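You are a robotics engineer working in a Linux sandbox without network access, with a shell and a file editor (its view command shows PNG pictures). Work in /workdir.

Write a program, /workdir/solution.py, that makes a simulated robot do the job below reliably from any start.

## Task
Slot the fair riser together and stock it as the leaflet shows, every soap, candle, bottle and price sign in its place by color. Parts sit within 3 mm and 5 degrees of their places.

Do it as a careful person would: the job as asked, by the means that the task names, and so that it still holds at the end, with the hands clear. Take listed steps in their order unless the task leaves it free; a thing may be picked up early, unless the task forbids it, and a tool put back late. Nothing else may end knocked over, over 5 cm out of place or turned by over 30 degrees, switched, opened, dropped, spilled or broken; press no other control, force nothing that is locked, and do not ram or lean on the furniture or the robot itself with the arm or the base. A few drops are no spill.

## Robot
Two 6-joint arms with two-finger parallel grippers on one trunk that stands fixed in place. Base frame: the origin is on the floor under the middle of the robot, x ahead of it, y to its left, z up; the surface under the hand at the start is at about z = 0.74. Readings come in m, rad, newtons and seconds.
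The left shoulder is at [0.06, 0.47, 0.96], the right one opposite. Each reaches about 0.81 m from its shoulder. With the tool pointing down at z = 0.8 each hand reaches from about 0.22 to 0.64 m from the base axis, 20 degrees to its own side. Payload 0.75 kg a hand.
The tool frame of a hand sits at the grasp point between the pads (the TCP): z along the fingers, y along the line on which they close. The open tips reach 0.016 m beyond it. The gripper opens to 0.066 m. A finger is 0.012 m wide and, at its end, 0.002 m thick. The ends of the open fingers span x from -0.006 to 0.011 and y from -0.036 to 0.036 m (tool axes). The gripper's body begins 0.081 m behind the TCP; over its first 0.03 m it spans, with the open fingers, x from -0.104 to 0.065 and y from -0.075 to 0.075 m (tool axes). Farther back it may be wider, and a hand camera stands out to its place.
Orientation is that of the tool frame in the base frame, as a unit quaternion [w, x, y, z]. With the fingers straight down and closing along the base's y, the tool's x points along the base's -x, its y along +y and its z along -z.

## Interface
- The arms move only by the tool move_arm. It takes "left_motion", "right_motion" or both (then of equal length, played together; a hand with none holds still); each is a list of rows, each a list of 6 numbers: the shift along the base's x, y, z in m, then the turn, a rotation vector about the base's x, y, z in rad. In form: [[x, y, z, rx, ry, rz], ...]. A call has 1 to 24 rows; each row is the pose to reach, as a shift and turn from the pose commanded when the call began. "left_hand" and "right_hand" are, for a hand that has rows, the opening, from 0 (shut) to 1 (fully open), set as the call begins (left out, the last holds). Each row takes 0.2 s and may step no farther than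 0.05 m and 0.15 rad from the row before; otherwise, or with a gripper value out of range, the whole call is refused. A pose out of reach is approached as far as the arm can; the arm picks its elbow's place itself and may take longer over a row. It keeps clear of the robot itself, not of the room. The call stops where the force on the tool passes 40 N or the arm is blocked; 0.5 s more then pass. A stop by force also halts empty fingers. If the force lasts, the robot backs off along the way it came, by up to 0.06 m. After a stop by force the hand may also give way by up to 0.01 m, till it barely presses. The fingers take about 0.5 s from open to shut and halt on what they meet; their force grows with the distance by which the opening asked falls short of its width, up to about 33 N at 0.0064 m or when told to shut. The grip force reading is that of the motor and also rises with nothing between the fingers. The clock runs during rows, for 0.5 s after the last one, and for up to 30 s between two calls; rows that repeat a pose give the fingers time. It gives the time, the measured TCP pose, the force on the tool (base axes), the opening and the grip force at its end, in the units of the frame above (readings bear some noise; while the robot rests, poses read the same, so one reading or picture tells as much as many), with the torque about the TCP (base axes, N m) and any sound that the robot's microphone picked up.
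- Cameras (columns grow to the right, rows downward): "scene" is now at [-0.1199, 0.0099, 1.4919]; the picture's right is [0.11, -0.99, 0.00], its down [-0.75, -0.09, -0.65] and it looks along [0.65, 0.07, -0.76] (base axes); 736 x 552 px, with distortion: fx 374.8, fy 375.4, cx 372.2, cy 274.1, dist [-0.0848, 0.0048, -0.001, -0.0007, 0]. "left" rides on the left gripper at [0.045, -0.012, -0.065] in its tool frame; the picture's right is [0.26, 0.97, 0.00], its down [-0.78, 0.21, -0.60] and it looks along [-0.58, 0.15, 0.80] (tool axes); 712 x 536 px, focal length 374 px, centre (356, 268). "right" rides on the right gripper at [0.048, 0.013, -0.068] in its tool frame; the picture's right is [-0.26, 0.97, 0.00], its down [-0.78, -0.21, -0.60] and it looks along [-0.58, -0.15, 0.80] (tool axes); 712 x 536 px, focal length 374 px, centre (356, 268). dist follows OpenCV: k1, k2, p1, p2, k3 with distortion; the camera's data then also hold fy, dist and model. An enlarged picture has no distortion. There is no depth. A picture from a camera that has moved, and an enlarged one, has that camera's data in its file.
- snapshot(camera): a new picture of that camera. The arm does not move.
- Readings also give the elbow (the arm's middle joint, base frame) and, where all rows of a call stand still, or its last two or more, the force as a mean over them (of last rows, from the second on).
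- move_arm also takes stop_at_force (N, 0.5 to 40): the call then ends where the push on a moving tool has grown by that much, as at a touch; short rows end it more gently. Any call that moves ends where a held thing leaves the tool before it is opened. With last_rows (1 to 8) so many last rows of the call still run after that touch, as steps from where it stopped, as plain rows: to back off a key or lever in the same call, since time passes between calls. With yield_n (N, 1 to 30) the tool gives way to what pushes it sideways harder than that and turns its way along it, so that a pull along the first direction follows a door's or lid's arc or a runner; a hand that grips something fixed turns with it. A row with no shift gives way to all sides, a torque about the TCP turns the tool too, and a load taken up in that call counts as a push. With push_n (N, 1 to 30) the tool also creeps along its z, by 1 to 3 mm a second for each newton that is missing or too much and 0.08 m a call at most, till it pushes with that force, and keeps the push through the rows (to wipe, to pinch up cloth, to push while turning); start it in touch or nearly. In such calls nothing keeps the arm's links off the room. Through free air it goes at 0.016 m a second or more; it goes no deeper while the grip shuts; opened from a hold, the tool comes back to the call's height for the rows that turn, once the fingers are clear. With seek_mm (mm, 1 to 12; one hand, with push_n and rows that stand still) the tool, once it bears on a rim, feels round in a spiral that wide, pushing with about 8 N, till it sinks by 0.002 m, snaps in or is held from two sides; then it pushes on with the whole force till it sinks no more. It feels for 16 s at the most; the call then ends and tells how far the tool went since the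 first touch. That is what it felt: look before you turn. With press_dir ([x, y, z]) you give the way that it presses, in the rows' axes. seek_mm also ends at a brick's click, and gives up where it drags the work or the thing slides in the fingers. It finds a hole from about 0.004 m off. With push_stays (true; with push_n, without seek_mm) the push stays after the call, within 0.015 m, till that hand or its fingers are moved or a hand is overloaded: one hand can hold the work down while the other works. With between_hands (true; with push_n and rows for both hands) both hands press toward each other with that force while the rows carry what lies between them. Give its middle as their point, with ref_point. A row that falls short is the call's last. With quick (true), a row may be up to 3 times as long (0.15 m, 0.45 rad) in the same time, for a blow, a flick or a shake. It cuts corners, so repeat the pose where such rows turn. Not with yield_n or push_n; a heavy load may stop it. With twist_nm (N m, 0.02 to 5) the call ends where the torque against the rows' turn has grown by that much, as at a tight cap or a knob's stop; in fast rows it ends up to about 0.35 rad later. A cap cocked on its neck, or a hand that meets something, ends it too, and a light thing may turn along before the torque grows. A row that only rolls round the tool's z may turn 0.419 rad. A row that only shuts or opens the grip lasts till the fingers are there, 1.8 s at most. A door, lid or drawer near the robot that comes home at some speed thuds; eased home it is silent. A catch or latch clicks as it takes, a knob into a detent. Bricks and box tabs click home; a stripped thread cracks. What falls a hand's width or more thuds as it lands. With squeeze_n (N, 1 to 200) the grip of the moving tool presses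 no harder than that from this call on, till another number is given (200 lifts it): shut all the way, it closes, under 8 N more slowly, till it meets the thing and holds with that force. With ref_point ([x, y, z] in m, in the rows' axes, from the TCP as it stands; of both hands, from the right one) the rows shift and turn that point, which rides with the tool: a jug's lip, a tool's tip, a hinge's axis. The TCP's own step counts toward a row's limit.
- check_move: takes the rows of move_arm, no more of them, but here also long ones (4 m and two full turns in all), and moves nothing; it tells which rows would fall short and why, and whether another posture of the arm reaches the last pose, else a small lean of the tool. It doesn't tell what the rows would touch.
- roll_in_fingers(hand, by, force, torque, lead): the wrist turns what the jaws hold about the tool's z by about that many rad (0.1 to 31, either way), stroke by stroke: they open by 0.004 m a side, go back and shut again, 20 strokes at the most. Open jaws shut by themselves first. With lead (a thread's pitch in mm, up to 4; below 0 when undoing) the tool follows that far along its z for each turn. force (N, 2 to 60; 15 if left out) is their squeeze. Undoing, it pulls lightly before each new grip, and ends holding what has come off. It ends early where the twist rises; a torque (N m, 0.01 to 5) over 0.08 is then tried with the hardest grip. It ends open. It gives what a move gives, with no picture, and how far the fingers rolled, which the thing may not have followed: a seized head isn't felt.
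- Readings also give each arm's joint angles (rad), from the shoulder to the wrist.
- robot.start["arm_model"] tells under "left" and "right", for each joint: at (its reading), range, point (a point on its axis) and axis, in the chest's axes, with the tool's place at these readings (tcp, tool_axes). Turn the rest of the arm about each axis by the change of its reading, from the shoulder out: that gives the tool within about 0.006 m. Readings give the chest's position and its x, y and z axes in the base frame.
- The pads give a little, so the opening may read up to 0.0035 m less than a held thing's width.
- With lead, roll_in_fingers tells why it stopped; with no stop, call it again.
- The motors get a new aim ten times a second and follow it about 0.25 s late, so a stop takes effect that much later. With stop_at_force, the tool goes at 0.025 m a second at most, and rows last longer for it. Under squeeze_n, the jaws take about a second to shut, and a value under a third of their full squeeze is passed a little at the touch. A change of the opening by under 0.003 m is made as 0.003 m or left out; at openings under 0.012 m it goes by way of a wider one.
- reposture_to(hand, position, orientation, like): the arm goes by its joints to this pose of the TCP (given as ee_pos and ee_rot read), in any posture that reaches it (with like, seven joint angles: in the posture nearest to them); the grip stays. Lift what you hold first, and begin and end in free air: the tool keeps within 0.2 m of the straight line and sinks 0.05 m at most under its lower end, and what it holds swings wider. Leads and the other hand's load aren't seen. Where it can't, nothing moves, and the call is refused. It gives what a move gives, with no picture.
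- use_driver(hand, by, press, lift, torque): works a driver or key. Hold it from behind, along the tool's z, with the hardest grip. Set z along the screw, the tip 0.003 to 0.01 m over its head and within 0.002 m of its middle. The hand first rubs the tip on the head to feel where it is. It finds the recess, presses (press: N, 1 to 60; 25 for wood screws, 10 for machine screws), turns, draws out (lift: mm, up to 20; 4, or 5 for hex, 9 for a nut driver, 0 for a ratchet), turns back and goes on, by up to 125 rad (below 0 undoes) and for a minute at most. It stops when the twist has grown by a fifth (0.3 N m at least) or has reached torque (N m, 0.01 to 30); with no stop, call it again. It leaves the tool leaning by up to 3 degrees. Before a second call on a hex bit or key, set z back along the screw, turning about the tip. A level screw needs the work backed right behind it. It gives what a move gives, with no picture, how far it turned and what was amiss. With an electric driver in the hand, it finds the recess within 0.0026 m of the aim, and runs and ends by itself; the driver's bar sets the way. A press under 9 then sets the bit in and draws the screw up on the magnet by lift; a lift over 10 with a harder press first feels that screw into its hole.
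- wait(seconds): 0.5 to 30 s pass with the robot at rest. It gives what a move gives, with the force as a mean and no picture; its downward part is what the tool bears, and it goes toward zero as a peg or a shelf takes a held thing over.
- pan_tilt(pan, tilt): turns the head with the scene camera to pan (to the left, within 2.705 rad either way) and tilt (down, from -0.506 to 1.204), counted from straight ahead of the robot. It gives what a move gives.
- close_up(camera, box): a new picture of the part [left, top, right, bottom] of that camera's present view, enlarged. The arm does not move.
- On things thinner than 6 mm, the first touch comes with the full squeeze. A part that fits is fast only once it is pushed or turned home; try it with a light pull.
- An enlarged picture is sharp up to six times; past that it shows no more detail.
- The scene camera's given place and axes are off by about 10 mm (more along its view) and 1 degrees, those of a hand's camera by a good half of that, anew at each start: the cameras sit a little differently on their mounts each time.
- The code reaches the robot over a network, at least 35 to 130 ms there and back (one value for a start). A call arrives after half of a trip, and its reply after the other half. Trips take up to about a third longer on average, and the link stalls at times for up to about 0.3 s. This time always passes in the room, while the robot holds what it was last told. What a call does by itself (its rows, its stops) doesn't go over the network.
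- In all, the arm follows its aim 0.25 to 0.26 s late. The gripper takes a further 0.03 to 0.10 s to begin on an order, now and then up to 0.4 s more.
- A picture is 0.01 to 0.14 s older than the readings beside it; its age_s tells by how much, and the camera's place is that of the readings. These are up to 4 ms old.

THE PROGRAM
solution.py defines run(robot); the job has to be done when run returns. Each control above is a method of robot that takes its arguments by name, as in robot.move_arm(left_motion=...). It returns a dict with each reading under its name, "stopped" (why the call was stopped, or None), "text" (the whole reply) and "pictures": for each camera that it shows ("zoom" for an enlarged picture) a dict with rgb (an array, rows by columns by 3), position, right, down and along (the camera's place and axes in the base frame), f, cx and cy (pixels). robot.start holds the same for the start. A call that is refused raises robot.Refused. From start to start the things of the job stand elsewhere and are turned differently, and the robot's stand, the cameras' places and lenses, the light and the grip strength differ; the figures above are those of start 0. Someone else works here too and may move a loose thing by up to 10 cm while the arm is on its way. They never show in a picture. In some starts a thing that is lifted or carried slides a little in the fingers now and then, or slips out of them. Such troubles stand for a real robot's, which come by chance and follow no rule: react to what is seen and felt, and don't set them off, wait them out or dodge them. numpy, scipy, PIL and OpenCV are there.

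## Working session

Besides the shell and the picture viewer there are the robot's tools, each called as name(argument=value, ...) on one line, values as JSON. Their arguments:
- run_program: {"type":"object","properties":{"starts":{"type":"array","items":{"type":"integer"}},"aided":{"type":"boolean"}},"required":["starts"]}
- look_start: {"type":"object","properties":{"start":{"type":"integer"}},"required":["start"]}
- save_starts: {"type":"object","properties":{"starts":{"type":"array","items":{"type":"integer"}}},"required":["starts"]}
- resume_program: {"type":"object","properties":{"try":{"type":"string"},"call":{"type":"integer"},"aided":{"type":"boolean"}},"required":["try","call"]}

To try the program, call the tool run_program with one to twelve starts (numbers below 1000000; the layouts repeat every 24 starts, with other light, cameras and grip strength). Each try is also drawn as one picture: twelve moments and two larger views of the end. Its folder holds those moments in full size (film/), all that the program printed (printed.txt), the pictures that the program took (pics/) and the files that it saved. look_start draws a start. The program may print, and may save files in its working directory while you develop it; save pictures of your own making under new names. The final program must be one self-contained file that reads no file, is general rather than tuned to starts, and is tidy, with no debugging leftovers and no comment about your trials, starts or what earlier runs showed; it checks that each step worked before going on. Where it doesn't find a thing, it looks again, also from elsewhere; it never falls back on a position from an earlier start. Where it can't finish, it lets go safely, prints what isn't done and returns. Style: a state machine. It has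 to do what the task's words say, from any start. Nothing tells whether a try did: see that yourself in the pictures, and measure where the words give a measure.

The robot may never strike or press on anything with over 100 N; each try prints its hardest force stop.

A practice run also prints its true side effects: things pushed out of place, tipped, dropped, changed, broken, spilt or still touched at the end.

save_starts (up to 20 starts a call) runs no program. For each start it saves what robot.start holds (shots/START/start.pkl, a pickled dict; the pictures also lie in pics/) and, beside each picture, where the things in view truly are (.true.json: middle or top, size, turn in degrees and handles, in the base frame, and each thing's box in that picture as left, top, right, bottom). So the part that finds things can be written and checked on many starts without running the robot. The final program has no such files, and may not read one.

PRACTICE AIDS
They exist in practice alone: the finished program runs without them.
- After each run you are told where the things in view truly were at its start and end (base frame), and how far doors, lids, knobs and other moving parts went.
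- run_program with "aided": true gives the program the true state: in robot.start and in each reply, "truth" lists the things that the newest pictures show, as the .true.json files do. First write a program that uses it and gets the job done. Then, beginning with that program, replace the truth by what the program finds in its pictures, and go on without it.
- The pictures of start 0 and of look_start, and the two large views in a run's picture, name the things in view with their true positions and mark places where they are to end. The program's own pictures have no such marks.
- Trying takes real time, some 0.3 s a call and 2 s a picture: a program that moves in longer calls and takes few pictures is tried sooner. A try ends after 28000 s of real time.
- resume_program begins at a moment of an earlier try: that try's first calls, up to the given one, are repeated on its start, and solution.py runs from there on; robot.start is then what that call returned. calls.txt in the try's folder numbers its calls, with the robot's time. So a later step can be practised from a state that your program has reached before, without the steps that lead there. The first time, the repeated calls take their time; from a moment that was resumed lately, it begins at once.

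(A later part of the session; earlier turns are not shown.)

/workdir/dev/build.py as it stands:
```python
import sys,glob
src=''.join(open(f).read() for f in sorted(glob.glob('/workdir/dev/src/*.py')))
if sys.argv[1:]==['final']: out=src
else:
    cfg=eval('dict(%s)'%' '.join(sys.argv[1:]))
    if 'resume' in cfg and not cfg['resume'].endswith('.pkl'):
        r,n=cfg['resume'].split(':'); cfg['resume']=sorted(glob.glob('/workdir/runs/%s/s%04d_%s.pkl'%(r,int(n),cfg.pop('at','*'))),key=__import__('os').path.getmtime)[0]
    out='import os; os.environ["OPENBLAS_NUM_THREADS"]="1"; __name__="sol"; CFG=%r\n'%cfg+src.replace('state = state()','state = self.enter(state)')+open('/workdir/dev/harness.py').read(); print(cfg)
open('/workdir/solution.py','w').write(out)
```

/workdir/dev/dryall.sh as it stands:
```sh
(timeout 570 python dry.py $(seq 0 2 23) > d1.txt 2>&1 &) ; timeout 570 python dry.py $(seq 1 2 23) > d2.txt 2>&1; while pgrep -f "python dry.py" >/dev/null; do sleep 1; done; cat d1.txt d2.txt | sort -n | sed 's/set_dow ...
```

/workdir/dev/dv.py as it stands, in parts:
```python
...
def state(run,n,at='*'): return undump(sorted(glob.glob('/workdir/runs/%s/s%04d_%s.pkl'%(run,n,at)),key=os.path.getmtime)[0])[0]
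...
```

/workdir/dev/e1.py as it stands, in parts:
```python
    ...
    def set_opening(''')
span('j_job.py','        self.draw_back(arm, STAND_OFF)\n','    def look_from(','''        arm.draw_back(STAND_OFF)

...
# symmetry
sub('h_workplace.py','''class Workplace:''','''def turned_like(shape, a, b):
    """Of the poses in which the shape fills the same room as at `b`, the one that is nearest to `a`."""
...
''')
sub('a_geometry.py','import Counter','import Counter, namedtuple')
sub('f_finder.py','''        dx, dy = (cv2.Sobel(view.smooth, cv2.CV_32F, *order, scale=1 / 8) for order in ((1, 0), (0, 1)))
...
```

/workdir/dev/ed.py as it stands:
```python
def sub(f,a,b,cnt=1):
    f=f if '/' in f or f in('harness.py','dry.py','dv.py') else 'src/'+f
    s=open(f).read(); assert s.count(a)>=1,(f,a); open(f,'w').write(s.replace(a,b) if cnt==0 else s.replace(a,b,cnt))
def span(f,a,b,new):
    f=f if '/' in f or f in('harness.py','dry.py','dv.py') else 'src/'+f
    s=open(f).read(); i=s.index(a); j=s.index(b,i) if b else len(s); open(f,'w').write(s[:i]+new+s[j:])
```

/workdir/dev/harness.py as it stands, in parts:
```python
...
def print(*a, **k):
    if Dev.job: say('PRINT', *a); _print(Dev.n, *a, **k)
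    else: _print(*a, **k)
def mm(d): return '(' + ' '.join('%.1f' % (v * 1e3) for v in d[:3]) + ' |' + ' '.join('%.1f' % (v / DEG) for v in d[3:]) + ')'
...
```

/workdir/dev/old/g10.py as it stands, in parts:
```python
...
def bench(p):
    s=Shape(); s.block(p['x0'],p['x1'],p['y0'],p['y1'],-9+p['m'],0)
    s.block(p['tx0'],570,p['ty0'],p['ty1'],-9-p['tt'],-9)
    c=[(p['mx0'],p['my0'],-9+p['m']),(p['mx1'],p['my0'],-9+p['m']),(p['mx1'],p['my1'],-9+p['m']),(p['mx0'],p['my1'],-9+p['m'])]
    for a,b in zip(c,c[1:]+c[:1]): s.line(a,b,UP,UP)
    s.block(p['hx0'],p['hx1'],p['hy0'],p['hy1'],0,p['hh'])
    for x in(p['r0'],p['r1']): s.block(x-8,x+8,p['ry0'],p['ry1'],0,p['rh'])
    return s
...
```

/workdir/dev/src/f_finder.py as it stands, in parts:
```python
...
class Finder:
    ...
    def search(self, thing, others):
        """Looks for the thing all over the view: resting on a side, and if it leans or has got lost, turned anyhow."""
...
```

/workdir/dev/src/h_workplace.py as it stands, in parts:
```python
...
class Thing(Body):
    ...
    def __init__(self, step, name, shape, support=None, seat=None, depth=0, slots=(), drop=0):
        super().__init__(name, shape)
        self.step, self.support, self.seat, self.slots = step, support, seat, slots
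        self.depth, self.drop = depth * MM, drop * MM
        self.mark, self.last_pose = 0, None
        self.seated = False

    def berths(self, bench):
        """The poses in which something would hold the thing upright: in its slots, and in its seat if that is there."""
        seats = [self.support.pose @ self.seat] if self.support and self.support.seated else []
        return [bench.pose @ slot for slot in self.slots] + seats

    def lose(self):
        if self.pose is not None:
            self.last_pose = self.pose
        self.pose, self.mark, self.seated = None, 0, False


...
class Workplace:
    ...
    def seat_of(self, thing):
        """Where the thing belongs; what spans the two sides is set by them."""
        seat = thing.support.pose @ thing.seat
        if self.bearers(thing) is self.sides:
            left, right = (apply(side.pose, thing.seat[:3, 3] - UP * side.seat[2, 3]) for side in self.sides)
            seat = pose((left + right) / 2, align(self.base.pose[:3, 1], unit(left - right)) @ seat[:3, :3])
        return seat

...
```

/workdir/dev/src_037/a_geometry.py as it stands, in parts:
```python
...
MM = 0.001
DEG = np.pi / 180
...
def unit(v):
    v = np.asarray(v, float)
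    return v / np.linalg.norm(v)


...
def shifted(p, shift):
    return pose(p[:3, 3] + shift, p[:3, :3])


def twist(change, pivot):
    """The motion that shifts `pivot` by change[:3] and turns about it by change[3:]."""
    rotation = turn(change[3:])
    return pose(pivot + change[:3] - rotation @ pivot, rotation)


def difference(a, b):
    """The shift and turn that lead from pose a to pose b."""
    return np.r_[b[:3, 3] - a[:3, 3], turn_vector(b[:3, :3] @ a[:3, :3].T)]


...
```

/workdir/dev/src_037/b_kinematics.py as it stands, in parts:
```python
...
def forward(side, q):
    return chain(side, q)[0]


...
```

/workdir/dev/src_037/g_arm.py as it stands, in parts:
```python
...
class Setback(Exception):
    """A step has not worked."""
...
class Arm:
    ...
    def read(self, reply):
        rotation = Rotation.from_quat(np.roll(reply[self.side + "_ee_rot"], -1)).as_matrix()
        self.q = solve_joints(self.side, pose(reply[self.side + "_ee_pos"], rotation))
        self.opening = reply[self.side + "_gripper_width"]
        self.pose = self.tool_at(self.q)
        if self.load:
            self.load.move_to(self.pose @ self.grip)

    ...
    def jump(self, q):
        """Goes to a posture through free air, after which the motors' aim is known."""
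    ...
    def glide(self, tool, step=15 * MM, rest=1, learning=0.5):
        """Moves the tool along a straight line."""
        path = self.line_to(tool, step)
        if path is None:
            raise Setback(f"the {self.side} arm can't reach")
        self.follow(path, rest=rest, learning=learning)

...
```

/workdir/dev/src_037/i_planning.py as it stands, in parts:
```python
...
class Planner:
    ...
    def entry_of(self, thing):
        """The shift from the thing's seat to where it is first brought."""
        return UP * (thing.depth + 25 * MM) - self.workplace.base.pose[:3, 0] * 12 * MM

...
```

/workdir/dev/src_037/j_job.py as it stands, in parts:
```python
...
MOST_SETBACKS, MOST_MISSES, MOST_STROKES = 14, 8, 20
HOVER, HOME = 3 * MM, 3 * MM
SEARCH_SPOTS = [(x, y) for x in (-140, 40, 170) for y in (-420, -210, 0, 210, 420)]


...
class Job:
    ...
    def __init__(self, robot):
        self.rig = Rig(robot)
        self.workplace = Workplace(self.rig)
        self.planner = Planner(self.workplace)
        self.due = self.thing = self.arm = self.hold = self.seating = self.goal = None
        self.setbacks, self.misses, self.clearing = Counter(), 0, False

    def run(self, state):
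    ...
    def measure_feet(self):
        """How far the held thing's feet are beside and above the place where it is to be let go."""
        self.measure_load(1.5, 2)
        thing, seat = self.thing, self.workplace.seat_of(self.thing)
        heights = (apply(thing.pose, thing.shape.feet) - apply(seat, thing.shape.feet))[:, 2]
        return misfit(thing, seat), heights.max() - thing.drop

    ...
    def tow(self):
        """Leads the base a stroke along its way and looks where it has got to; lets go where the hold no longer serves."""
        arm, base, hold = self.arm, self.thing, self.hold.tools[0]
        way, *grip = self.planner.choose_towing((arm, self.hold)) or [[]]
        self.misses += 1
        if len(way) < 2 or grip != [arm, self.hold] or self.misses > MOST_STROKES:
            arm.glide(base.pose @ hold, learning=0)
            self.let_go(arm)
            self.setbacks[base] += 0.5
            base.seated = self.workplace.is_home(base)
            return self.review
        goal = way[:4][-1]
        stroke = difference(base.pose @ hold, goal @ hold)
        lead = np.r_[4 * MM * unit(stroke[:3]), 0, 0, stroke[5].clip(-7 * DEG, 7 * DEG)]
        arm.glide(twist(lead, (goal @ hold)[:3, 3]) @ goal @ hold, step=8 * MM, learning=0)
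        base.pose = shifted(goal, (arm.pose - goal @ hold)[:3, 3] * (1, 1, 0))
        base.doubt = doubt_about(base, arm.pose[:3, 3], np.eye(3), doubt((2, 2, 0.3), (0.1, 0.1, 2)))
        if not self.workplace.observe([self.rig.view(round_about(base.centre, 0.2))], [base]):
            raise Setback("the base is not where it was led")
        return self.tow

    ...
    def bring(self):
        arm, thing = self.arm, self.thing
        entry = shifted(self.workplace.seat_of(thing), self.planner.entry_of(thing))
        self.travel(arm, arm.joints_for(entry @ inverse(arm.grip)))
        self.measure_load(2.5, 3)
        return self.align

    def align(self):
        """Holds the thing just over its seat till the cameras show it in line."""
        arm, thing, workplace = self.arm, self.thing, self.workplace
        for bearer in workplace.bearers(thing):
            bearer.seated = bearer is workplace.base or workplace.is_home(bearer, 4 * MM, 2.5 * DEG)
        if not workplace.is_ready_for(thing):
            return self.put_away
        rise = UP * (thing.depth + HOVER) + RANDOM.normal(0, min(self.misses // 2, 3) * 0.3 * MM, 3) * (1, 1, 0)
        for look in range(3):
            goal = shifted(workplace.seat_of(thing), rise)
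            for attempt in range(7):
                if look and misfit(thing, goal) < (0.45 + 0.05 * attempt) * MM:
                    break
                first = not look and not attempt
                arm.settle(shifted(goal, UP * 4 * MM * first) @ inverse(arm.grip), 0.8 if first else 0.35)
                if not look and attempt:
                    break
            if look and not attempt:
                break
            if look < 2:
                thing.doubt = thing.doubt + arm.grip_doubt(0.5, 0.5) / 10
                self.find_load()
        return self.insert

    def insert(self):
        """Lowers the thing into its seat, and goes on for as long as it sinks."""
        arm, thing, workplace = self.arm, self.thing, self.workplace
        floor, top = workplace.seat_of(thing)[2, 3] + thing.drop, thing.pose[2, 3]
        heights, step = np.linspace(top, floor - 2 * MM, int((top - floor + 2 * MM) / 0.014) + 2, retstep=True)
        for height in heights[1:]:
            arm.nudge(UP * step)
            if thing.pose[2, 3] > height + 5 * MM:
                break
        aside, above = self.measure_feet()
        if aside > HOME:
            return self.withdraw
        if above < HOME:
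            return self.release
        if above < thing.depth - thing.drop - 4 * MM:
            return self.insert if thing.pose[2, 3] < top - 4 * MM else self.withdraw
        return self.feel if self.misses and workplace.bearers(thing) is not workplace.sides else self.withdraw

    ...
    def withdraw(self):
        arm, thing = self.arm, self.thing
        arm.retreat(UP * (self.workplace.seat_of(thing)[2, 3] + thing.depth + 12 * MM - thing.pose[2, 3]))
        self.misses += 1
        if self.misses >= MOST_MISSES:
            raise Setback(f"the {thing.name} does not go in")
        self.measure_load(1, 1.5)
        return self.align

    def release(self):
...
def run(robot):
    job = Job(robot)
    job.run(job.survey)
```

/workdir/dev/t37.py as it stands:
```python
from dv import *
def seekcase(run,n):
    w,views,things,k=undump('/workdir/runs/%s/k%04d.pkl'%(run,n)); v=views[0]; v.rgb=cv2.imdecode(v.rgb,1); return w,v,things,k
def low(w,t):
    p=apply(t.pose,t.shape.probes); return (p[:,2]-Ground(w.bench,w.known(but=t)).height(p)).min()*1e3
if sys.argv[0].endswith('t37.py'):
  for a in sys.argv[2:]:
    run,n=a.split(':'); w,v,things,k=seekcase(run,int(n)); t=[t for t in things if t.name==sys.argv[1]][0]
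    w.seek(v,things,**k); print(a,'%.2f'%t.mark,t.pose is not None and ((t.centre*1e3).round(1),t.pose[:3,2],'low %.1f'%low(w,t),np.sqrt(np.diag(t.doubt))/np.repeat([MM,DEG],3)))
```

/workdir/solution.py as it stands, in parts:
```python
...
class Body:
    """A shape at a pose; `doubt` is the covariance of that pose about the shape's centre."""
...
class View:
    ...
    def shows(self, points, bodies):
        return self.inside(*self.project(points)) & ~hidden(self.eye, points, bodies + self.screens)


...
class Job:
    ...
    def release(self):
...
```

View /workdir/v/a.png

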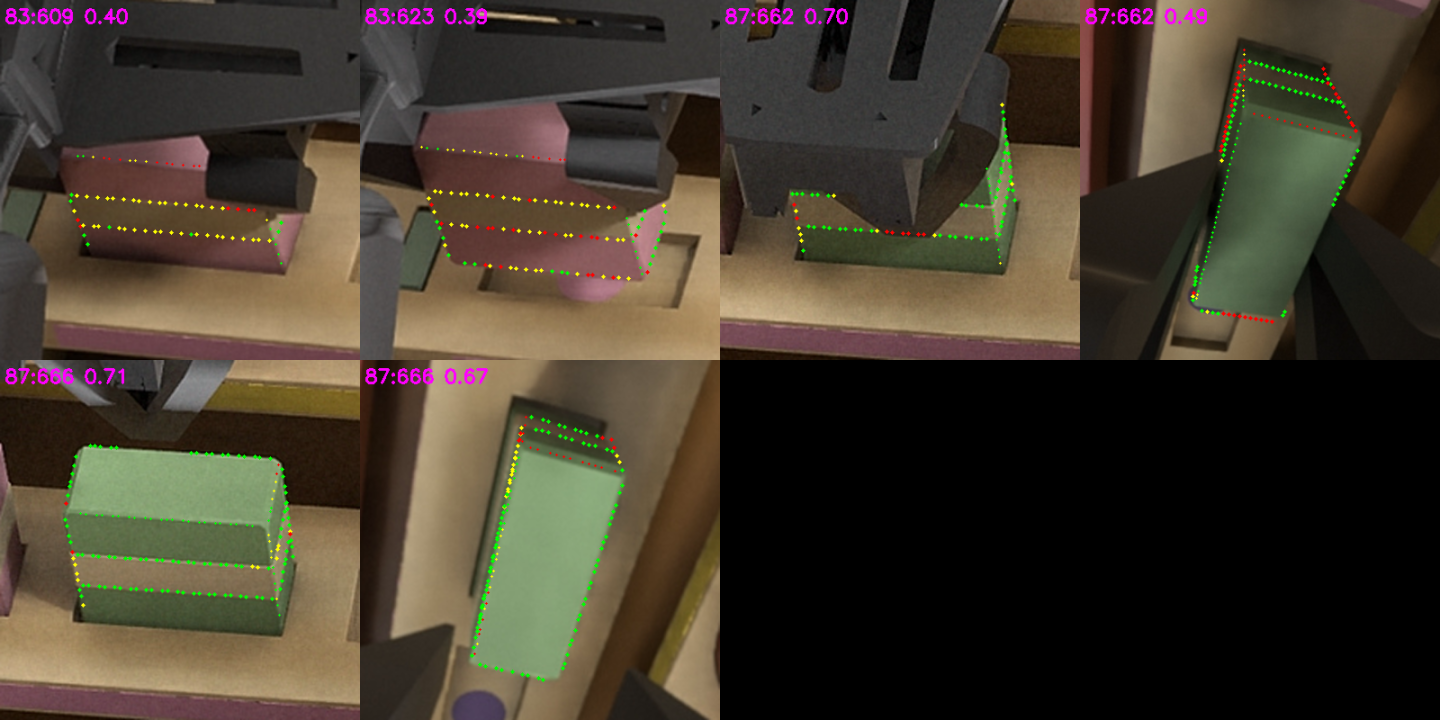

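```bash
cd /workdir/dev; python - <<'E'
from ed import *
span('h_workplace.py','''        """The poses in which something would hold''','''    def lose(self)''','''        """The poses in which something would hold the thing upright: its slots, and its seat once it was brought there."""
        seats = [self.support.pose @ self.seat] if self.brought and self.support.seated else []
        return [bench.pose @ slot for slot in self.slots] + seats

''')
sub('h_workplace.py','''        self.seated = False

    def berths''','''        self.brought = self.seated = False

    def berths''')
sub('j_job.py','''HOVER, HOME = 3 * MM, 3 * MM
''','''HOVER, HOME = 3 * MM, 3 * MM
MOST_LEAD = np.array([1 * MM, 1 * MM, 0, 0, 0, 0.4 * DEG])
''')
sub('j_job.py','''        self.setbacks, self.misses, self.clearing = Counter(), 0, False
''','''        self.setbacks, self.misses, self.clearing, self.lead = Counter(), 0, False, np.zeros(6)
''')
sub('j_job.py','''        entry = shifted(self.workplace.seat_of(thing), self.planner.entry_of(thing))
''','''        thing.brought, self.lead = True, np.zeros(6)
        entry = shifted(self.workplace.seat_of(thing), self.planner.entry_of(thing))
''')
sub('j_job.py','''            goal = shifted(workplace.seat_of(thing), rise)
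''','''            seat = workplace.seat_of(thing)
            goal = shifted(twist(self.lead, seat[:3, 3]) @ seat, rise)
''')
sub('j_job.py','''        """Lowers the thing into its seat, and goes on for as long as it sinks."""''','''        """Lowers the thing into its seat for as long as it sinks; a further try will aim off against the way it strays."""''')
sub('j_job.py','''        aside, above = self.measure_feet()
''','''        aside, above = self.measure_feet()
        self.lead = np.clip(0.8 * self.lead + 0.6 * difference(thing.pose, workplace.seat_of(thing)), -MOST_LEAD, MOST_LEAD)
''')
sub('j_job.py','''            raise Setback(f"the {thing.name} does not go in")
''','''            raise Setback(f"the {thing.name} does not go in")
        if arm.adrift:
            arm.jump(arm.q)
''')
sub('j_job.py','''        lead = np.r_[4 * MM * unit(stroke[:3]), 0, 0, stroke[5].clip(-7 * DEG, 7 * DEG)]
        arm.glide(twist(lead, (goal''','''        beyond = np.r_[4 * MM * unit(stroke[:3]), 0, 0, stroke[5].clip(-7 * DEG, 7 * DEG)]
        arm.glide(twist(beyond, (goal''')
E
grep -n "brought\|class Thing" harness.py dv.py; grep -n "def undump" -A14 harness.py; W=150 bash ex.sh 037_start89 128 175 "obs q" | head -50
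```

```text
26:def undump(path, robot=None):
27-    table = dict(shapes(Workplace(None)), robot=robot, lenses=pickle.load(open(os.path.dirname(path) + '/lenses.pkl', 'rb')))
28-    u = pickle.Unpickler(open(path, 'rb')); u.persistent_load = table.get; return u.load()
29-def dumpviews(obj, views, w, path):
30-    rgbs = [v.rgb for v in views]
31-    for v in views: v.rgb = cv2.imencode('.jpg', v.rgb, [1, 97, cv2.IMWRITE_JPEG_SAMPLING_FACTOR, cv2.IMWRITE_JPEG_SAMPLING_FACTOR_444])[1]; v.__dict__.pop('smooth', 0); v.__dict__.pop('usable', 0)
32-    dump(obj, w, path)
33-    for v, r in zip(views, rgbs): v.rgb = r
34-def wrap(cls, name):
35-    def deco(f):
36-        g = getattr(cls, name); h = lambda self, *a, **k: f(g, self, *a, **k); h.__name__ = name; setattr(cls, name, h)
37-    return deco
38-@wrap(Rig, 'call')
39-def _(g, self, name, **k):
40-    r = g(self, name, **k); Dev.n += 1; Dev.t = r.get('time', Dev.t)
[ 128 289] TEXT ['the left tool went since the first touch: [0.0015, 0.0009, -0.008]']
[ 130 289] obs q0.75 n1 S:0.90/733 key 0.85/144 l:0.77/225 key 0.82/73 left side(-3.2 6.5 6.4 |-0.5 0.9 -2.8)
[ 130 289] to seat (0.5 0.1 4.9 |-1.5 2.0 0.4) misfit 0.57
[ 130 289] WITHDRAW left side left 
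[ 131 291] move l 4 (3.2 11.2 -8.2 |0.5 1.0 1.3) F [10.1, -0.8, -9.5] w 27.7
[ 133 291] obs q0.73 n1 S:0.91/784 key 0.83/153 l:0.76/232 key 0.82/78 left side(3.4 -5.2 -2.8 |-2.6 -1.3 -0.4) left(0.2 0.2 -1.0 |0.2 0.0 -0.1)
[ 133 291] to seat (4.8 4.7 14.1 |-3.6 1.8 1.3) misfit 6.12
[ 133 291] ALIGN left side left 
[ 134 295] move l 13 (3.8 11.5 -4.1 |0.4 0.5 1.4) F [1.9, -0.5, 2.5] w 27.7
[ 134 295] settle 11.59
[ 135 298] move l 13 (2.6 6.7 -1.0 |0.2 -0.1 0.5) F [0.3, -0.1, 2.7] w 27.7
[ 135 298] settle 6.68
[ 137 298] obs q0.71 n1 S:0.90/774 key 0.84/151 l:0.75/232 key 0.85/76 left side(0.2 -1.3 0.5 |-0.3 -0.1 0.2) left(-0.1 -0.4 0.8 |-0.1 -0.0 0.1)
[ 137 298] to seat (2.4 3.4 13.3 |-0.1 -0.2 0.6) misfit 4.12
[ 138 302] move l 13 (3.6 6.3 -0.5 |0.1 -0.2 0.5) F [1.3, 0.0, 3.3] w 27.7
[ 138 302] settle 6.11
[ 139 306] move l 13 (2.9 6.2 -0.1 |0.0 -0.1 0.6) F [0.6, -0.3, 2.3] w 27.7
[ 139 306] settle 5.83
[ 140 309] move l 13 (3.1 6.5 0.6 |0.1 0.2 0.8) F [0.6, -0.1, 2.6] w 27.7
[ 140 309] settle 6.00
[ 141 313] move l 13 (3.5 6.1 -0.9 |0.0 -0.1 0.6) F [1.2, -0.3, 3.3] w 27.7
[ 141 313] settle 5.72
[ 142 316] move l 13 (3.7 6.1 -0.4 |-0.1 0.2 0.6) F [0.6, -0.4, 2.6] w 27.7
[ 142 316] settle 5.33
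[ 143 320] move l 13 (1.8 6.2 -3.0 |0.0 0.5 0.6) F [-4.4, 0.4, 2.2] w 27.7
[ 143 320] settle 5.82
[ 144 323] move l 13 (2.6 6.1 -2.1 |-0.1 0.6 0.6) F [-2.5, 1.1, 0.8] w 27.7
[ 144 323] settle 5.40
[ 146 323] obs q0.77 n1 S:0.90/777 key 0.82/152 l:0.80/232 key 0.86/78 left side(0.6 -0.6 -0.6 |-0.2 -0.2 0.2)
[ 146 323] to seat (1.2 2.8 12.5 |-0.3 0.4 0.8) misfit 3.77
[ 147 327] move l 13 (3.6 5.9 1.0 |-0.0 -0.3 0.6) F [-0.8, 0.8, 3.0] w 27.7
[ 147 327] settle 5.35
[ 148 331] move l 13 (3.7 5.4 0.9 |0.1 -0.3 0.8) F [0.6, 0.2, 1.9] w 27.7
[ 148 331] settle 5.04
[ 149 334] move l 13 (2.9 5.9 -0.1 |0.0 0.2 0.7) F [-1.7, 0.5, 2.5] w 27.7
[ 149 334] settle 5.41
[ 150 338] move l 13 (2.8 6.0 0.4 |0.0 -0.0 0.9) F [-0.9, 0.2, 2.3] w 27.7
[ 150 338] settle 5.39
[ 151 341] move l 13 (2.0 5.9 -1.1 |0.1 0.2 0.6) F [-4.0, 1.0, 2.7] w 27.7
[ 151 341] settle 5.60
[ 152 344] move l 13 (2.5 6.0 -1.6 |-0.1 0.3 0.6) F [-0.5, 0.8, 0.8] w 27.7
[ 152 344] settle 5.25
[ 153 348] move l 13 (4.2 5.9 2.1 |0.0 -0.1 0.7) F [-2.1, 0.4, 2.1] w 27.7
[ 153 348] settle 5.41
[ 153 348] INSERT left side left 
[ 154 350] nudge -8.9 (-0.1 -1.8 -5.1 |-0.3 0.3 0.3) F [-3.3, 0.9, 5.8]
[ 155 352] nudge -8.9 (1.9 -3.7 -0.3 |-1.1 0.4 0.8) F [-6.0, 0.6, 9.5]
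[ 157 352] obs q0.75 n1 S:0.90/758 key 0.83/149 l:0.78/239 key 0.83/74 left side(-2.3 2.8 1.9 |1.7 0.9 0.7)
[ 157 352] to seat (3.7 0.7 12.4 |0.4 1.4 2.5) misfit 3.79
[ 157 352] WITHDRAW left side left 
```

```bash
cd /workdir/dev; cat > t48.py <<'E'
# after a feel: does the next move's error match "the command became the measured pose"?
from dv import *
import re
c=0
for d in sorted(glob.glob('/workdir/runs/03[567]_start*')):
    L=open(d+'/log.txt').read().split('\n'); run=d.split('/')[-1]; k=0
    for i,l in enumerate(L):
        if '] ' in l and ' FEEL ' in l and k<2:
            nx=next(j for j in range(i+1,len(L)) if re.search(r'\]\s+(WITHDRAW|RELEASE|RECOVER)',L[j]))
            if 'WITHDRAW' not in L[nx]: continue
            n=int(re.match(r'\[\s*(\d+)',L[nx]).group(1))
            try: job=state(run,n,'withdraw')
            except Exception as e: continue
            a=job.arm; k+=1
            mv=next(x for x in L[nx:] if ' move ' in x); tx=next((x for x in L[i:nx] if 'TEXT' in x),'')
            print(run[4:],n,'q-aim',mm(difference(forward(a.side,a.aim),forward(a.side,a.q))),'err',re.search(r'\(.*?\)',mv).group(0),tx[tx.rfind('['):-3])
E
python t48.py | head -40
```

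```text
start35 535 q-aim (-1.0 -5.0 -29.0 |-2.3 1.6 -0.1) err (0.3 -3.8 -17.3 |-1.1 0.8 0.9) [-0.0009, 0.0029, -0.0001
start43 76 q-aim (1.0 2.5 1.5 |-0.4 1.1 0.6) err (4.5 10.1 0.1 |0.6 -0.4 1.3) [0.0022, -0.0084, -0.0059
start65 879 q-aim (-0.9 -0.6 5.4 |0.8 0.5 0.1) err (-6.4 -2.6 -6.7 |-1.1 1.1 1.2) [-0.0004, -0.0001, -0.0014
start65 953 q-aim (-5.4 -0.4 6.1 |0.6 1.5 1.0) err (-2.7 -0.6 -2.7 |-0.5 0.3 1.0) [0.0001, -0.0001, -0.0014
start69 664 q-aim (0.5 0.5 6.9 |0.6 0.1 -0.3) err (-3.0 -0.2 -7.4 |-1.1 1.0 0.8) [-0.0005, 0.0046, -0.0002
start69 682 q-aim (-3.5 0.6 -1.2 |-0.5 0.6 0.7) err (-1.2 -3.1 -9.4 |-1.2 1.1 0.2) [-0.0006, 0.005, -0.0003
start55 1185 q-aim (0.0 0.0 0.0 |0.0 0.0 0.0) err (3.1 4.9 26.8 |2.1 -2.6 -0.2) [0.0004, -0.001, -0.0062]', 'stopped in row 3 (right hand): it sank and bears again, or is held from two sides; the commanded pose is now the measured on
start56 111 q-aim (0.2 -2.3 -0.3 |-0.3 -0.1 -0.4) err (-4.0 -2.6 -5.9 |-1.1 0.8 -0.3) [-0.0001, -0.0021, -0.0016
start87 88 q-aim (0.6 3.0 -1.2 |-0.2 1.7 0.7) err (2.0 6.2 -4.4 |0.9 1.0 0.3) [0.0017, -0.008, -0.005
start89 84 q-aim (1.9 3.3 0.4 |-0.0 1.0 0.8) err (6.9 13.9 -1.2 |0.9 -0.5 2.4) [0.0034, 0.0009, -0.0071
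start89 106 q-aim (10.0 17.4 0.6 |0.4 0.3 3.3) err (6.3 11.9 -4.6 |-0.0 0.5 0.9) [0.0036, -0.0081, -0.0065
start91 953 q-aim (1.1 0.8 4.7 |0.4 0.3 -0.2) err (-1.9 -0.3 -1.0 |-0.2 1.0 0.5) [-0.0009, -0.0018, -0.0007
start91 973 q-aim (-1.3 -0.7 1.8 |-0.1 0.8 0.6) err (-1.3 -1.3 -7.1 |-0.5 0.8 -0.7) [-0.0006, 0.0028, -0.0008
start93 645 q-aim (-0.3 0.4 1.1 |-0.4 -0.3 0.3) err (-2.9 -1.4 -3.4 |-0.3 0.9 -0.7) [-0.0003, -0.0013, -0.0004
```

```bash
cd /workdir/dev; echo "Thing.brought=True" >> dv.py; python t37.py "yellow sign" 037_start91:743 037_start91:789 | cut -c1-90; python t37.py "orange bottle" 037_start93:670 037_start93:677 037_start93:684 | cut -c1-90; python build.py final; cd ..; python - <<'E'
import ast,re,collections
s=open('solution.py').read(); t=ast.parse(s)
print(len(s.split('\n')),'lines; longest',sorted(map(len,s.split('\n')))[-8:])
words=collections.Counter(re.findall(r'[A-Za-z_]\w*',s))
defs=[n.name for n in ast.walk(t) if isinstance(n,(ast.FunctionDef,ast.ClassDef))]+[x.id for n in t.body if isinstance(n,ast.Assign) for g in n.targets for x in ast.walk(g) if isinstance(x,ast.Name)]+[(a.asname or a.name) for n in t.body if isinstance(n,(ast.Import,ast.ImportFrom)) for a in n.names]
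print('unused',[d for d in defs if words[d]<2])
print('attrs set once',[a for a in {n.attr for n in ast.walk(t) if isinstance(n,ast.Attribute) and isinstance(n.ctx,ast.Store)} if not any(isinstance(n,ast.Attribute) and n.attr==a and isinstance(n.ctx,ast.Load) for n in ast.walk(t))])
for f in ast.walk(t):
    if isinstance(f,ast.FunctionDef):
        loads={n.id for n in ast.walk(f) if isinstance(n,ast.Name) and isinstance(n.ctx,ast.Load)}
        st={n.id for n in ast.walk(f) if isinstance(n,ast.Name) and isinstance(n.ctx,ast.Store)}|{a.arg for a in f.args.args}
        u=st-loads-{'_','self'}
        if u: print('unused local',f.name,u)
print([l.strip() for l in s.split('\n') if re.search(r'\bprint\(|open\(|pickle|\btruth\b|sleep|debug|TODO|\bstart \d|\btrial runs|earlier',l)])
print('\n'.join(l for l in s.split('\n') if '#' in l))
print(s[:s.index('MM')+200])
E
```

```text
037_start91:743 0.43 (array([453.1,  55.9, 854.8]), array([0.03, 0.  , 1.  ]), 'low -7.9',
037_start91:789 0.47 (array([454.2,  56. , 854.2]), array([0., 0., 1.]), 'low -8.8', array
037_start93:670 0.39 (array([524.1,  60.6, 907. ]), array([-0.,  0.,  1.]), 'low -5.1', ar
037_start93:677 0.26 (array([522.6,  60.8, 908.6]), array([ 0., -0.,  1.]), 'low -3.6', ar
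037_start93:684 0.27 (array([523.6,  61.2, 907.2]), array([0., 0., 1.]), 'low -4.9', array
2573 lines; longest [133, 136, 136, 136, 137, 137, 138, 139]
unused ['__len__', '__iter__', '__getitem__']
attrs set once []
unused local choose_meeting {'carried'}
['print(f"{state.__name__}: {setback}")', 'print("Not done:", ", ".join(thing.name for thing in self.workplace.things if not thing.seated))']
# ---------------------------------------------------------------- poses
# ---------------------------------------------------------------- arm kinematics
# ---------------------------------------------------------------- shapes
# ---------------------------------------------------------------- the kit and the workplace
# ---------------------------------------------------------------- fitting shapes to pictures
# ---------------------------------------------------------------- finding things
# Each paint in light and in shade, as log(red/green), log(blue/green) and log(brightness),
# counted from the colour of the tray.
# Rounds of a search: the blur that is used, and the size of the steps.
# ---------------------------------------------------------------- the robot
# ---------------------------------------------------------------- what stands where
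# Tries at a fit: a factor for how far off the thing may be, and a share of the first doubt about the arms.
# With the whole of that doubt, a try begins at a random pose of the arm.
# ---------------------------------------------------------------- planning
# ---------------------------------------------------------------- the job
    # ---- moves and looks that the states share
    # ---- states: finding out what is to be done
    # ---- states: taking the thing
    # ---- states: seating the thing
    # ---- states: when something has gone wrong
"""Slots the fair riser together and stocks it as the leaflet shows."""
import heapq
import itertools
from collections import Counter, namedtuple
from contextlib import suppress
from functools import cache, cached_property, partial

import cv2
import numpy as np
from scipy.sparse.csgraph import shortest_path
from scipy.spatial import ConvexHull
from scipy.spatial.distance import cdist
from scipy.spatial.transform import Rotation

MM = 0.001
DEG = np.pi / 180
AHEAD, LEFT, UP = np.eye(3)
RANDOM = np.random.default_rng(0)


# ---------------------------------------------------------------- poses

def unit(v):
    v = np.asarray(v
```

```bash
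cd /workdir/dev; time bash dryall.sh | cut -c1-150
```

```text
0 1299 lesi R L! 1 risi R 1 sosh L 0 cash L 0 bosh L s L 2 he R L 1 ra R 2 blbo R s L 0 whbo R s L 0 orbo R 1 yeca R s L 0 reca R 2 |teca R 1 piso L 0
1 1399 lesi R L! 2 risi R 2 sosh L 0 cash L 0 bosh L R L 6 he R L 1 ra R 3 blbo R s L 0 whbo R s L 0 orbo R s L 0 yeca R s L 0 reca R s L 0 |teca R s 
2 1406 lesi R L! 1 risi R 3 sosh L 0 cash L 0 bosh L 1 he L 2 ra L 2 blbo R s L 0 whbo R s L 0 orbo R s L 0 yeca R s L 0 reca R s L 0 |teca R s L 0 pi
3 1319 lesi L 2 risi R L! 8 sosh L 0 cash L 0 bosh L 1 he L 1 ra L 2 blbo R s L 0 whbo R s L 0 orbo R s L 0 yeca R s L 0 reca R s L 0 |teca R s L 0 pi
4 1372 lesi R L! 1 risi R 1 sosh L 0 cash L 0 bosh L s L 1 he R L 1 ra R 2 blbo R s L 0 whbo R s L 0 orbo R 1 yeca R s L 0 reca R 2 |teca R 1 piso L 0
5 1261 lesi R L! 0 risi R 1 sosh L 0 cash L 0 bosh L 0 he L 0 ra L 2 blbo R s L 0 whbo R s L 0 orbo R 1 yeca R s L 0 reca R 3 |teca R 1 piso L 1 grso 
6 1292 lesi R L! 1 risi R 0 sosh L 0 cash L 0 bosh L 1 he R L 0 ra R 2 blbo R s L 0 whbo R 1 orbo R 0 yeca R 2 reca R 1 |teca R 0 piso L 0 grso L 1 pu
7 2286 bosh L P s piso L P s grso L P s puso L P s ba Lttttttt Ltttt Lttttt Ltt Lttt Ltt lesi L 2 risi R L! 5 bosh L P s sosh L 0 cash L 0 bosh L 0 he
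8 1288 lesi R L! 0 risi R 0 sosh L 0 cash L 0 bosh L 0 he R L 0 ra R 2 blbo R s L 0 whbo R s L 0 orbo R 0 yeca R s L 0 reca R 1 |teca R 1 piso L 0 grs
9 1343 lesi L 2 risi L 0 sosh L 0 cash L 0 bosh L 0 he L 1 ra L 2 blbo R s L 0 whbo L 0 orbo R s L 0 yeca R s L 0 reca R s L 0 |teca R s L 0 piso L 1 
10 1344 lesi R L! 0 risi R 1 sosh L 0 cash L 0 bosh L 0 he L 0 ra L 2 blbo R s L 0 whbo R s L 0 orbo R 1 yeca R s L 0 reca R 3 |teca R 1 piso L 1 grso
11 1258 lesi L 2 risi R 2 sosh L 0 cash L 0 bosh L 0 he L 0 ra L 2 blbo R s L 0 whbo L 0 orbo R s L 0 yeca R s L 0 reca R s L 0 |teca R 5 piso L 0 grs
12 1354 lesi L 2 risi L! R! 2 sosh L 0 cash L 0 bosh L 1 he L 2 ra L 2 blbo R s L 0 whbo R s L 0 orbo R s L 0 yeca R s L 0 reca R s L 0 |teca R s L 0 
13 1284 lesi L 2 risi L! 1 sosh L 0 cash L 0 bosh L s L 0 he L 2 ra L 2 blbo R s L 0 whbo R s L 0 orbo R s L 0 yeca R s L 0 reca R s L 0 |teca R s L 0
14 1359 lesi R L! 0 risi R 1 sosh L 0 cash L 0 bosh L 1 he L 0 ra L 2 blbo R s L 0 whbo R s L 0 orbo R 2 yeca R s L 0 reca R s L 0 |teca R 1 piso L 0 
15 1376 lesi R L! 1 risi R 1 sosh L 0 cash L 0 bosh L 1 he R L 1 ra R 2 blbo R s L 0 whbo R s L 0 orbo R s L 0 yeca R s L 0 reca R s L 0 |teca R 3 pis
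16 1189 lesi R L! 0 risi R 1 sosh L 0 cash L 0 bosh L s L 1 he L 0 ra L 2 blbo R s L 0 whbo R s L 0 orbo R 2 yeca R s L 0 reca R s L 0 |teca R 1 piso 
17 1168 lesi R L! 1 risi R 0 sosh L 0 cash L P s L 1 bosh L 4 he R L 0 ra R 2 blbo R s L 0 whbo R 1 orbo R 0 yeca R 1 reca R 1 |teca R 0 piso L 0 grso
18 1220 lesi R L! 0 risi R 1 sosh L 0 cash L 0 bosh L 1 he L 0 ra L 2 blbo R s L 0 whbo R s L 0 orbo R 1 yeca R s L 0 reca R 3 |teca R 1 piso L 0 grso
19 1238 lesi R L! 1 risi R 1 sosh L 0 cash L 0 bosh L 0 he L 0 ra L 2 blbo R s L 0 whbo R s L 0 orbo R 1 yeca R s L 0 reca R 3 |teca R 1 piso L 0 grso
20 1310 lesi L 2 risi R L! 9 sosh L 0 cash L 0 bosh L 0 he L 1 ra L 2 blbo R s L 0 whbo R s L 0 orbo R s L 0 yeca R s L 0 reca R s L 0 |teca R s L 0 p
21 1204 lesi R L! 0 risi R 0 sosh L 0 cash L 0 bosh L 0 he R L 0 ra R 3 blbo R s L 0 whbo R s L 0 orbo R 0 yeca R s L 0 reca R 1 |teca R 1 piso L 0 gr
22 1927 bosh L P s piso L P s grso L P s puso L P s ba Ltttttt Ltttttt Ltttt Ltt lesi R L! 0 risi R 1 bosh L P s sosh L 0 cash L 0 bosh L 0 he L 0 ra 
23 1255 lesi R L! 0 risi R 1 sosh L 0 cash L 0 bosh L 0 he L 0 ra L 2 blbo R s L 0 whbo R s L 0 orbo R 1 yeca R s L 0 reca R 3 |teca R 1 piso L 0 grso
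real	3m57.896s
user	3m44.032s
sys	0m11.672s
```

```bash
cd /workdir/dev; grep -n "def choose_meeting" -A6 src/i_planning.py; grep -n "def transfers" -A8 src/i_planning.py; grep -n "carried" src/i_planning.py | cut -c1-170
```

```text
291:    def choose_meeting(self, thing, giver, held, take):
292-        """A pose of the thing, low over the table, at which both arms can hold it: cost and pose."""
293-        taker, shape = self.rig.other(giver), thing.shape
294-        front = self.workplace.bench.pose[0, 3] - 0.15
295-        centres = RANDOM.uniform((front, -0.12, 0.86), (front + 0.12, 0.12, 1.12), (2500, 3))
296-        turns = Rotation.random(len(centres), random_state=RANDOM)
297-        for round_ in range(3):
218:    def transfers(self, thing):
219-        """The ways to change the hold on a thing, best first: their least cost, and how many holds to try."""
220-        ways = [(6, 24, self.choose_handover), (12, 8, partial(self.choose_handover, handovers=2))]
221-        return [(6, 6, self.choose_set_down)] * thing.shape.stands_alone + ways
222-
223-    def free_places(self, thing, arm, held, rest, reserved=()):
224-        """Poses on free and level ground, turned about the vertical from the rest, and the costs of setting the thing there."""
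225-        shape, bench, bodies = thing.shape, self.workplace.bench, self.fixtures(thing)
226-        centres = apply(bench.pose, RANDOM.uniform((-0.19, -0.42, 0), (0.12, 0.42, 0), (12000, 3)))
317:            carried = [Body(thing.name, shape, poses[i])]
```

```bash
cd /workdir/dev; sed -n 291,335p src/i_planning.py
```

```text
    def choose_meeting(self, thing, giver, held, take):
        """A pose of the thing, low over the table, at which both arms can hold it: cost and pose."""
        taker, shape = self.rig.other(giver), thing.shape
        front = self.workplace.bench.pose[0, 3] - 0.15
        centres = RANDOM.uniform((front, -0.12, 0.86), (front + 0.12, 0.12, 1.12), (2500, 3))
        turns = Rotation.random(len(centres), random_state=RANDOM)
        for round_ in range(3):
            poses = poses_from(centres - turns.apply(shape.centre), turns.as_matrix())
            q = [arm.joints_for(poses @ backed(hold.tools, back))
                 for arm, hold in ((giver, held), (taker, take)) for back in (0, STAND_OFF)]
            costs = sum(map(strain, q)) / 2 + 4 * (centres[:, 2] - 0.86)
            costs += 0.15 * abs(q[0] - giver.q).sum(1) * (giver.load is not None)
            for hold in (held, take):
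                tools = poses @ hold.tools
                costs += 15 * abs((np.cross(centres - tools[:, :3, 3], UP) * tools[:, :3, 1]).sum(1))
            order = np.argsort(costs)[:min(40, np.isfinite(costs).sum())]
            if not len(order):
                return None
            if round_ < 2:
                parents = np.repeat(order[:20], 25)
                turns = Rotation.from_rotvec(RANDOM.normal(0, 0.2, (len(parents), 3))) * turns[parents]
                centres = centres[parents] + RANDOM.normal(0, 0.02, (len(parents), 3)) * (0.3, 1, 1)
        bodies = self.fixtures(thing)
        gaps = [arm.gaps(joints[order], FULL_OPENING, bodies) for arm, joints in zip((giver, giver, taker, taker), q)]
        gaps.append(clearance(shape.probes @ poses[order, :3, :3].swapaxes(1, 2) + poses[order, None, :3, 3], 0, bodies, 0.03))
        for i in order[np.min(gaps, 0) > 0.025][:5]:
            carried = [Body(thing.name, shape, poses[i])]
            if all(arm.gaps(mine[[i]], 0, other.bodies(theirs[i])[3:], enough=0.04)[0] > 0.03
                   and clearance(apply(poses[i], shape.probes)[None], 0, arm.bodies(mine[i])[3:])[0] > 0.015
                   for arm, mine, other, theirs in ((giver, q[0], taker, q[2]), (taker, q[2], giver, q[0]))):
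                return costs[i], poses[i]
        return None

    def choose_viewpoint(self, arm, points, distance, cost_of=lambda directions: 0):
        """A posture from which the arm's camera sees the points well."""
        bodies, target = self.workplace.obstacles(arm), points.mean(0)
        turns = Rotation.random(5000, random_state=RANDOM).as_matrix()
        turns = turns[turns[:, 2, 2] < 0]
        directions = turns @ unit([0, -0.25, 1])
        eyes = target - directions * distance * RANDOM.uniform(0.9, 1.4, (len(turns), 1))
        q = arm.joints_for(poses_from(eyes, turns) @ inverse(arm.mount))
        costs = strain(q) + cost_of(directions) + np.linalg.norm(eyes - target, axis=1) / distance
        costs += np.linalg.norm((q - arm.q) * JOINT_LEVERS, axis=1)
        order = np.argsort(costs)[:min(150, np.isfinite(costs).sum())]
        order = order[arm.gaps(q[order], FULL_OPENING, bodies, enough=0.05) > 0.04][:30]
```

```bash
cd /workdir/dev; python - <<'E'
from ed import *
sub('i_planning.py','''            carried = [Body(thing.name, shape, poses[i])]
''','')
sub('a_geometry.py','''"""Slots the fair riser together and stocks it as the leaflet shows."""''','''"""Slots the fair riser together and stocks it as the leaflet shows.

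Every part has a model whose edges are fitted to the pictures; the same fits show where the arms truly are.
The state machine (Job) surveys the table and then takes each part through

    review, choose, locate, plan, approach, grasp, route, bring, align, insert, release.

On the way it may tow the base into place, hand a part over or set it down to take it anew.
A step that fails its check raises Setback and leads to recover; after too many of them the job is given up.
"""''')
E
rm -rf src_038; cp -r src src_038; python build.py "moves=1, fits=1, most=20"; python -c "import ast;ast.parse(open('/workdir/solution.py').read())"
```

```text
{'moves': 1, 'fits': 1, 'most': 20}
```

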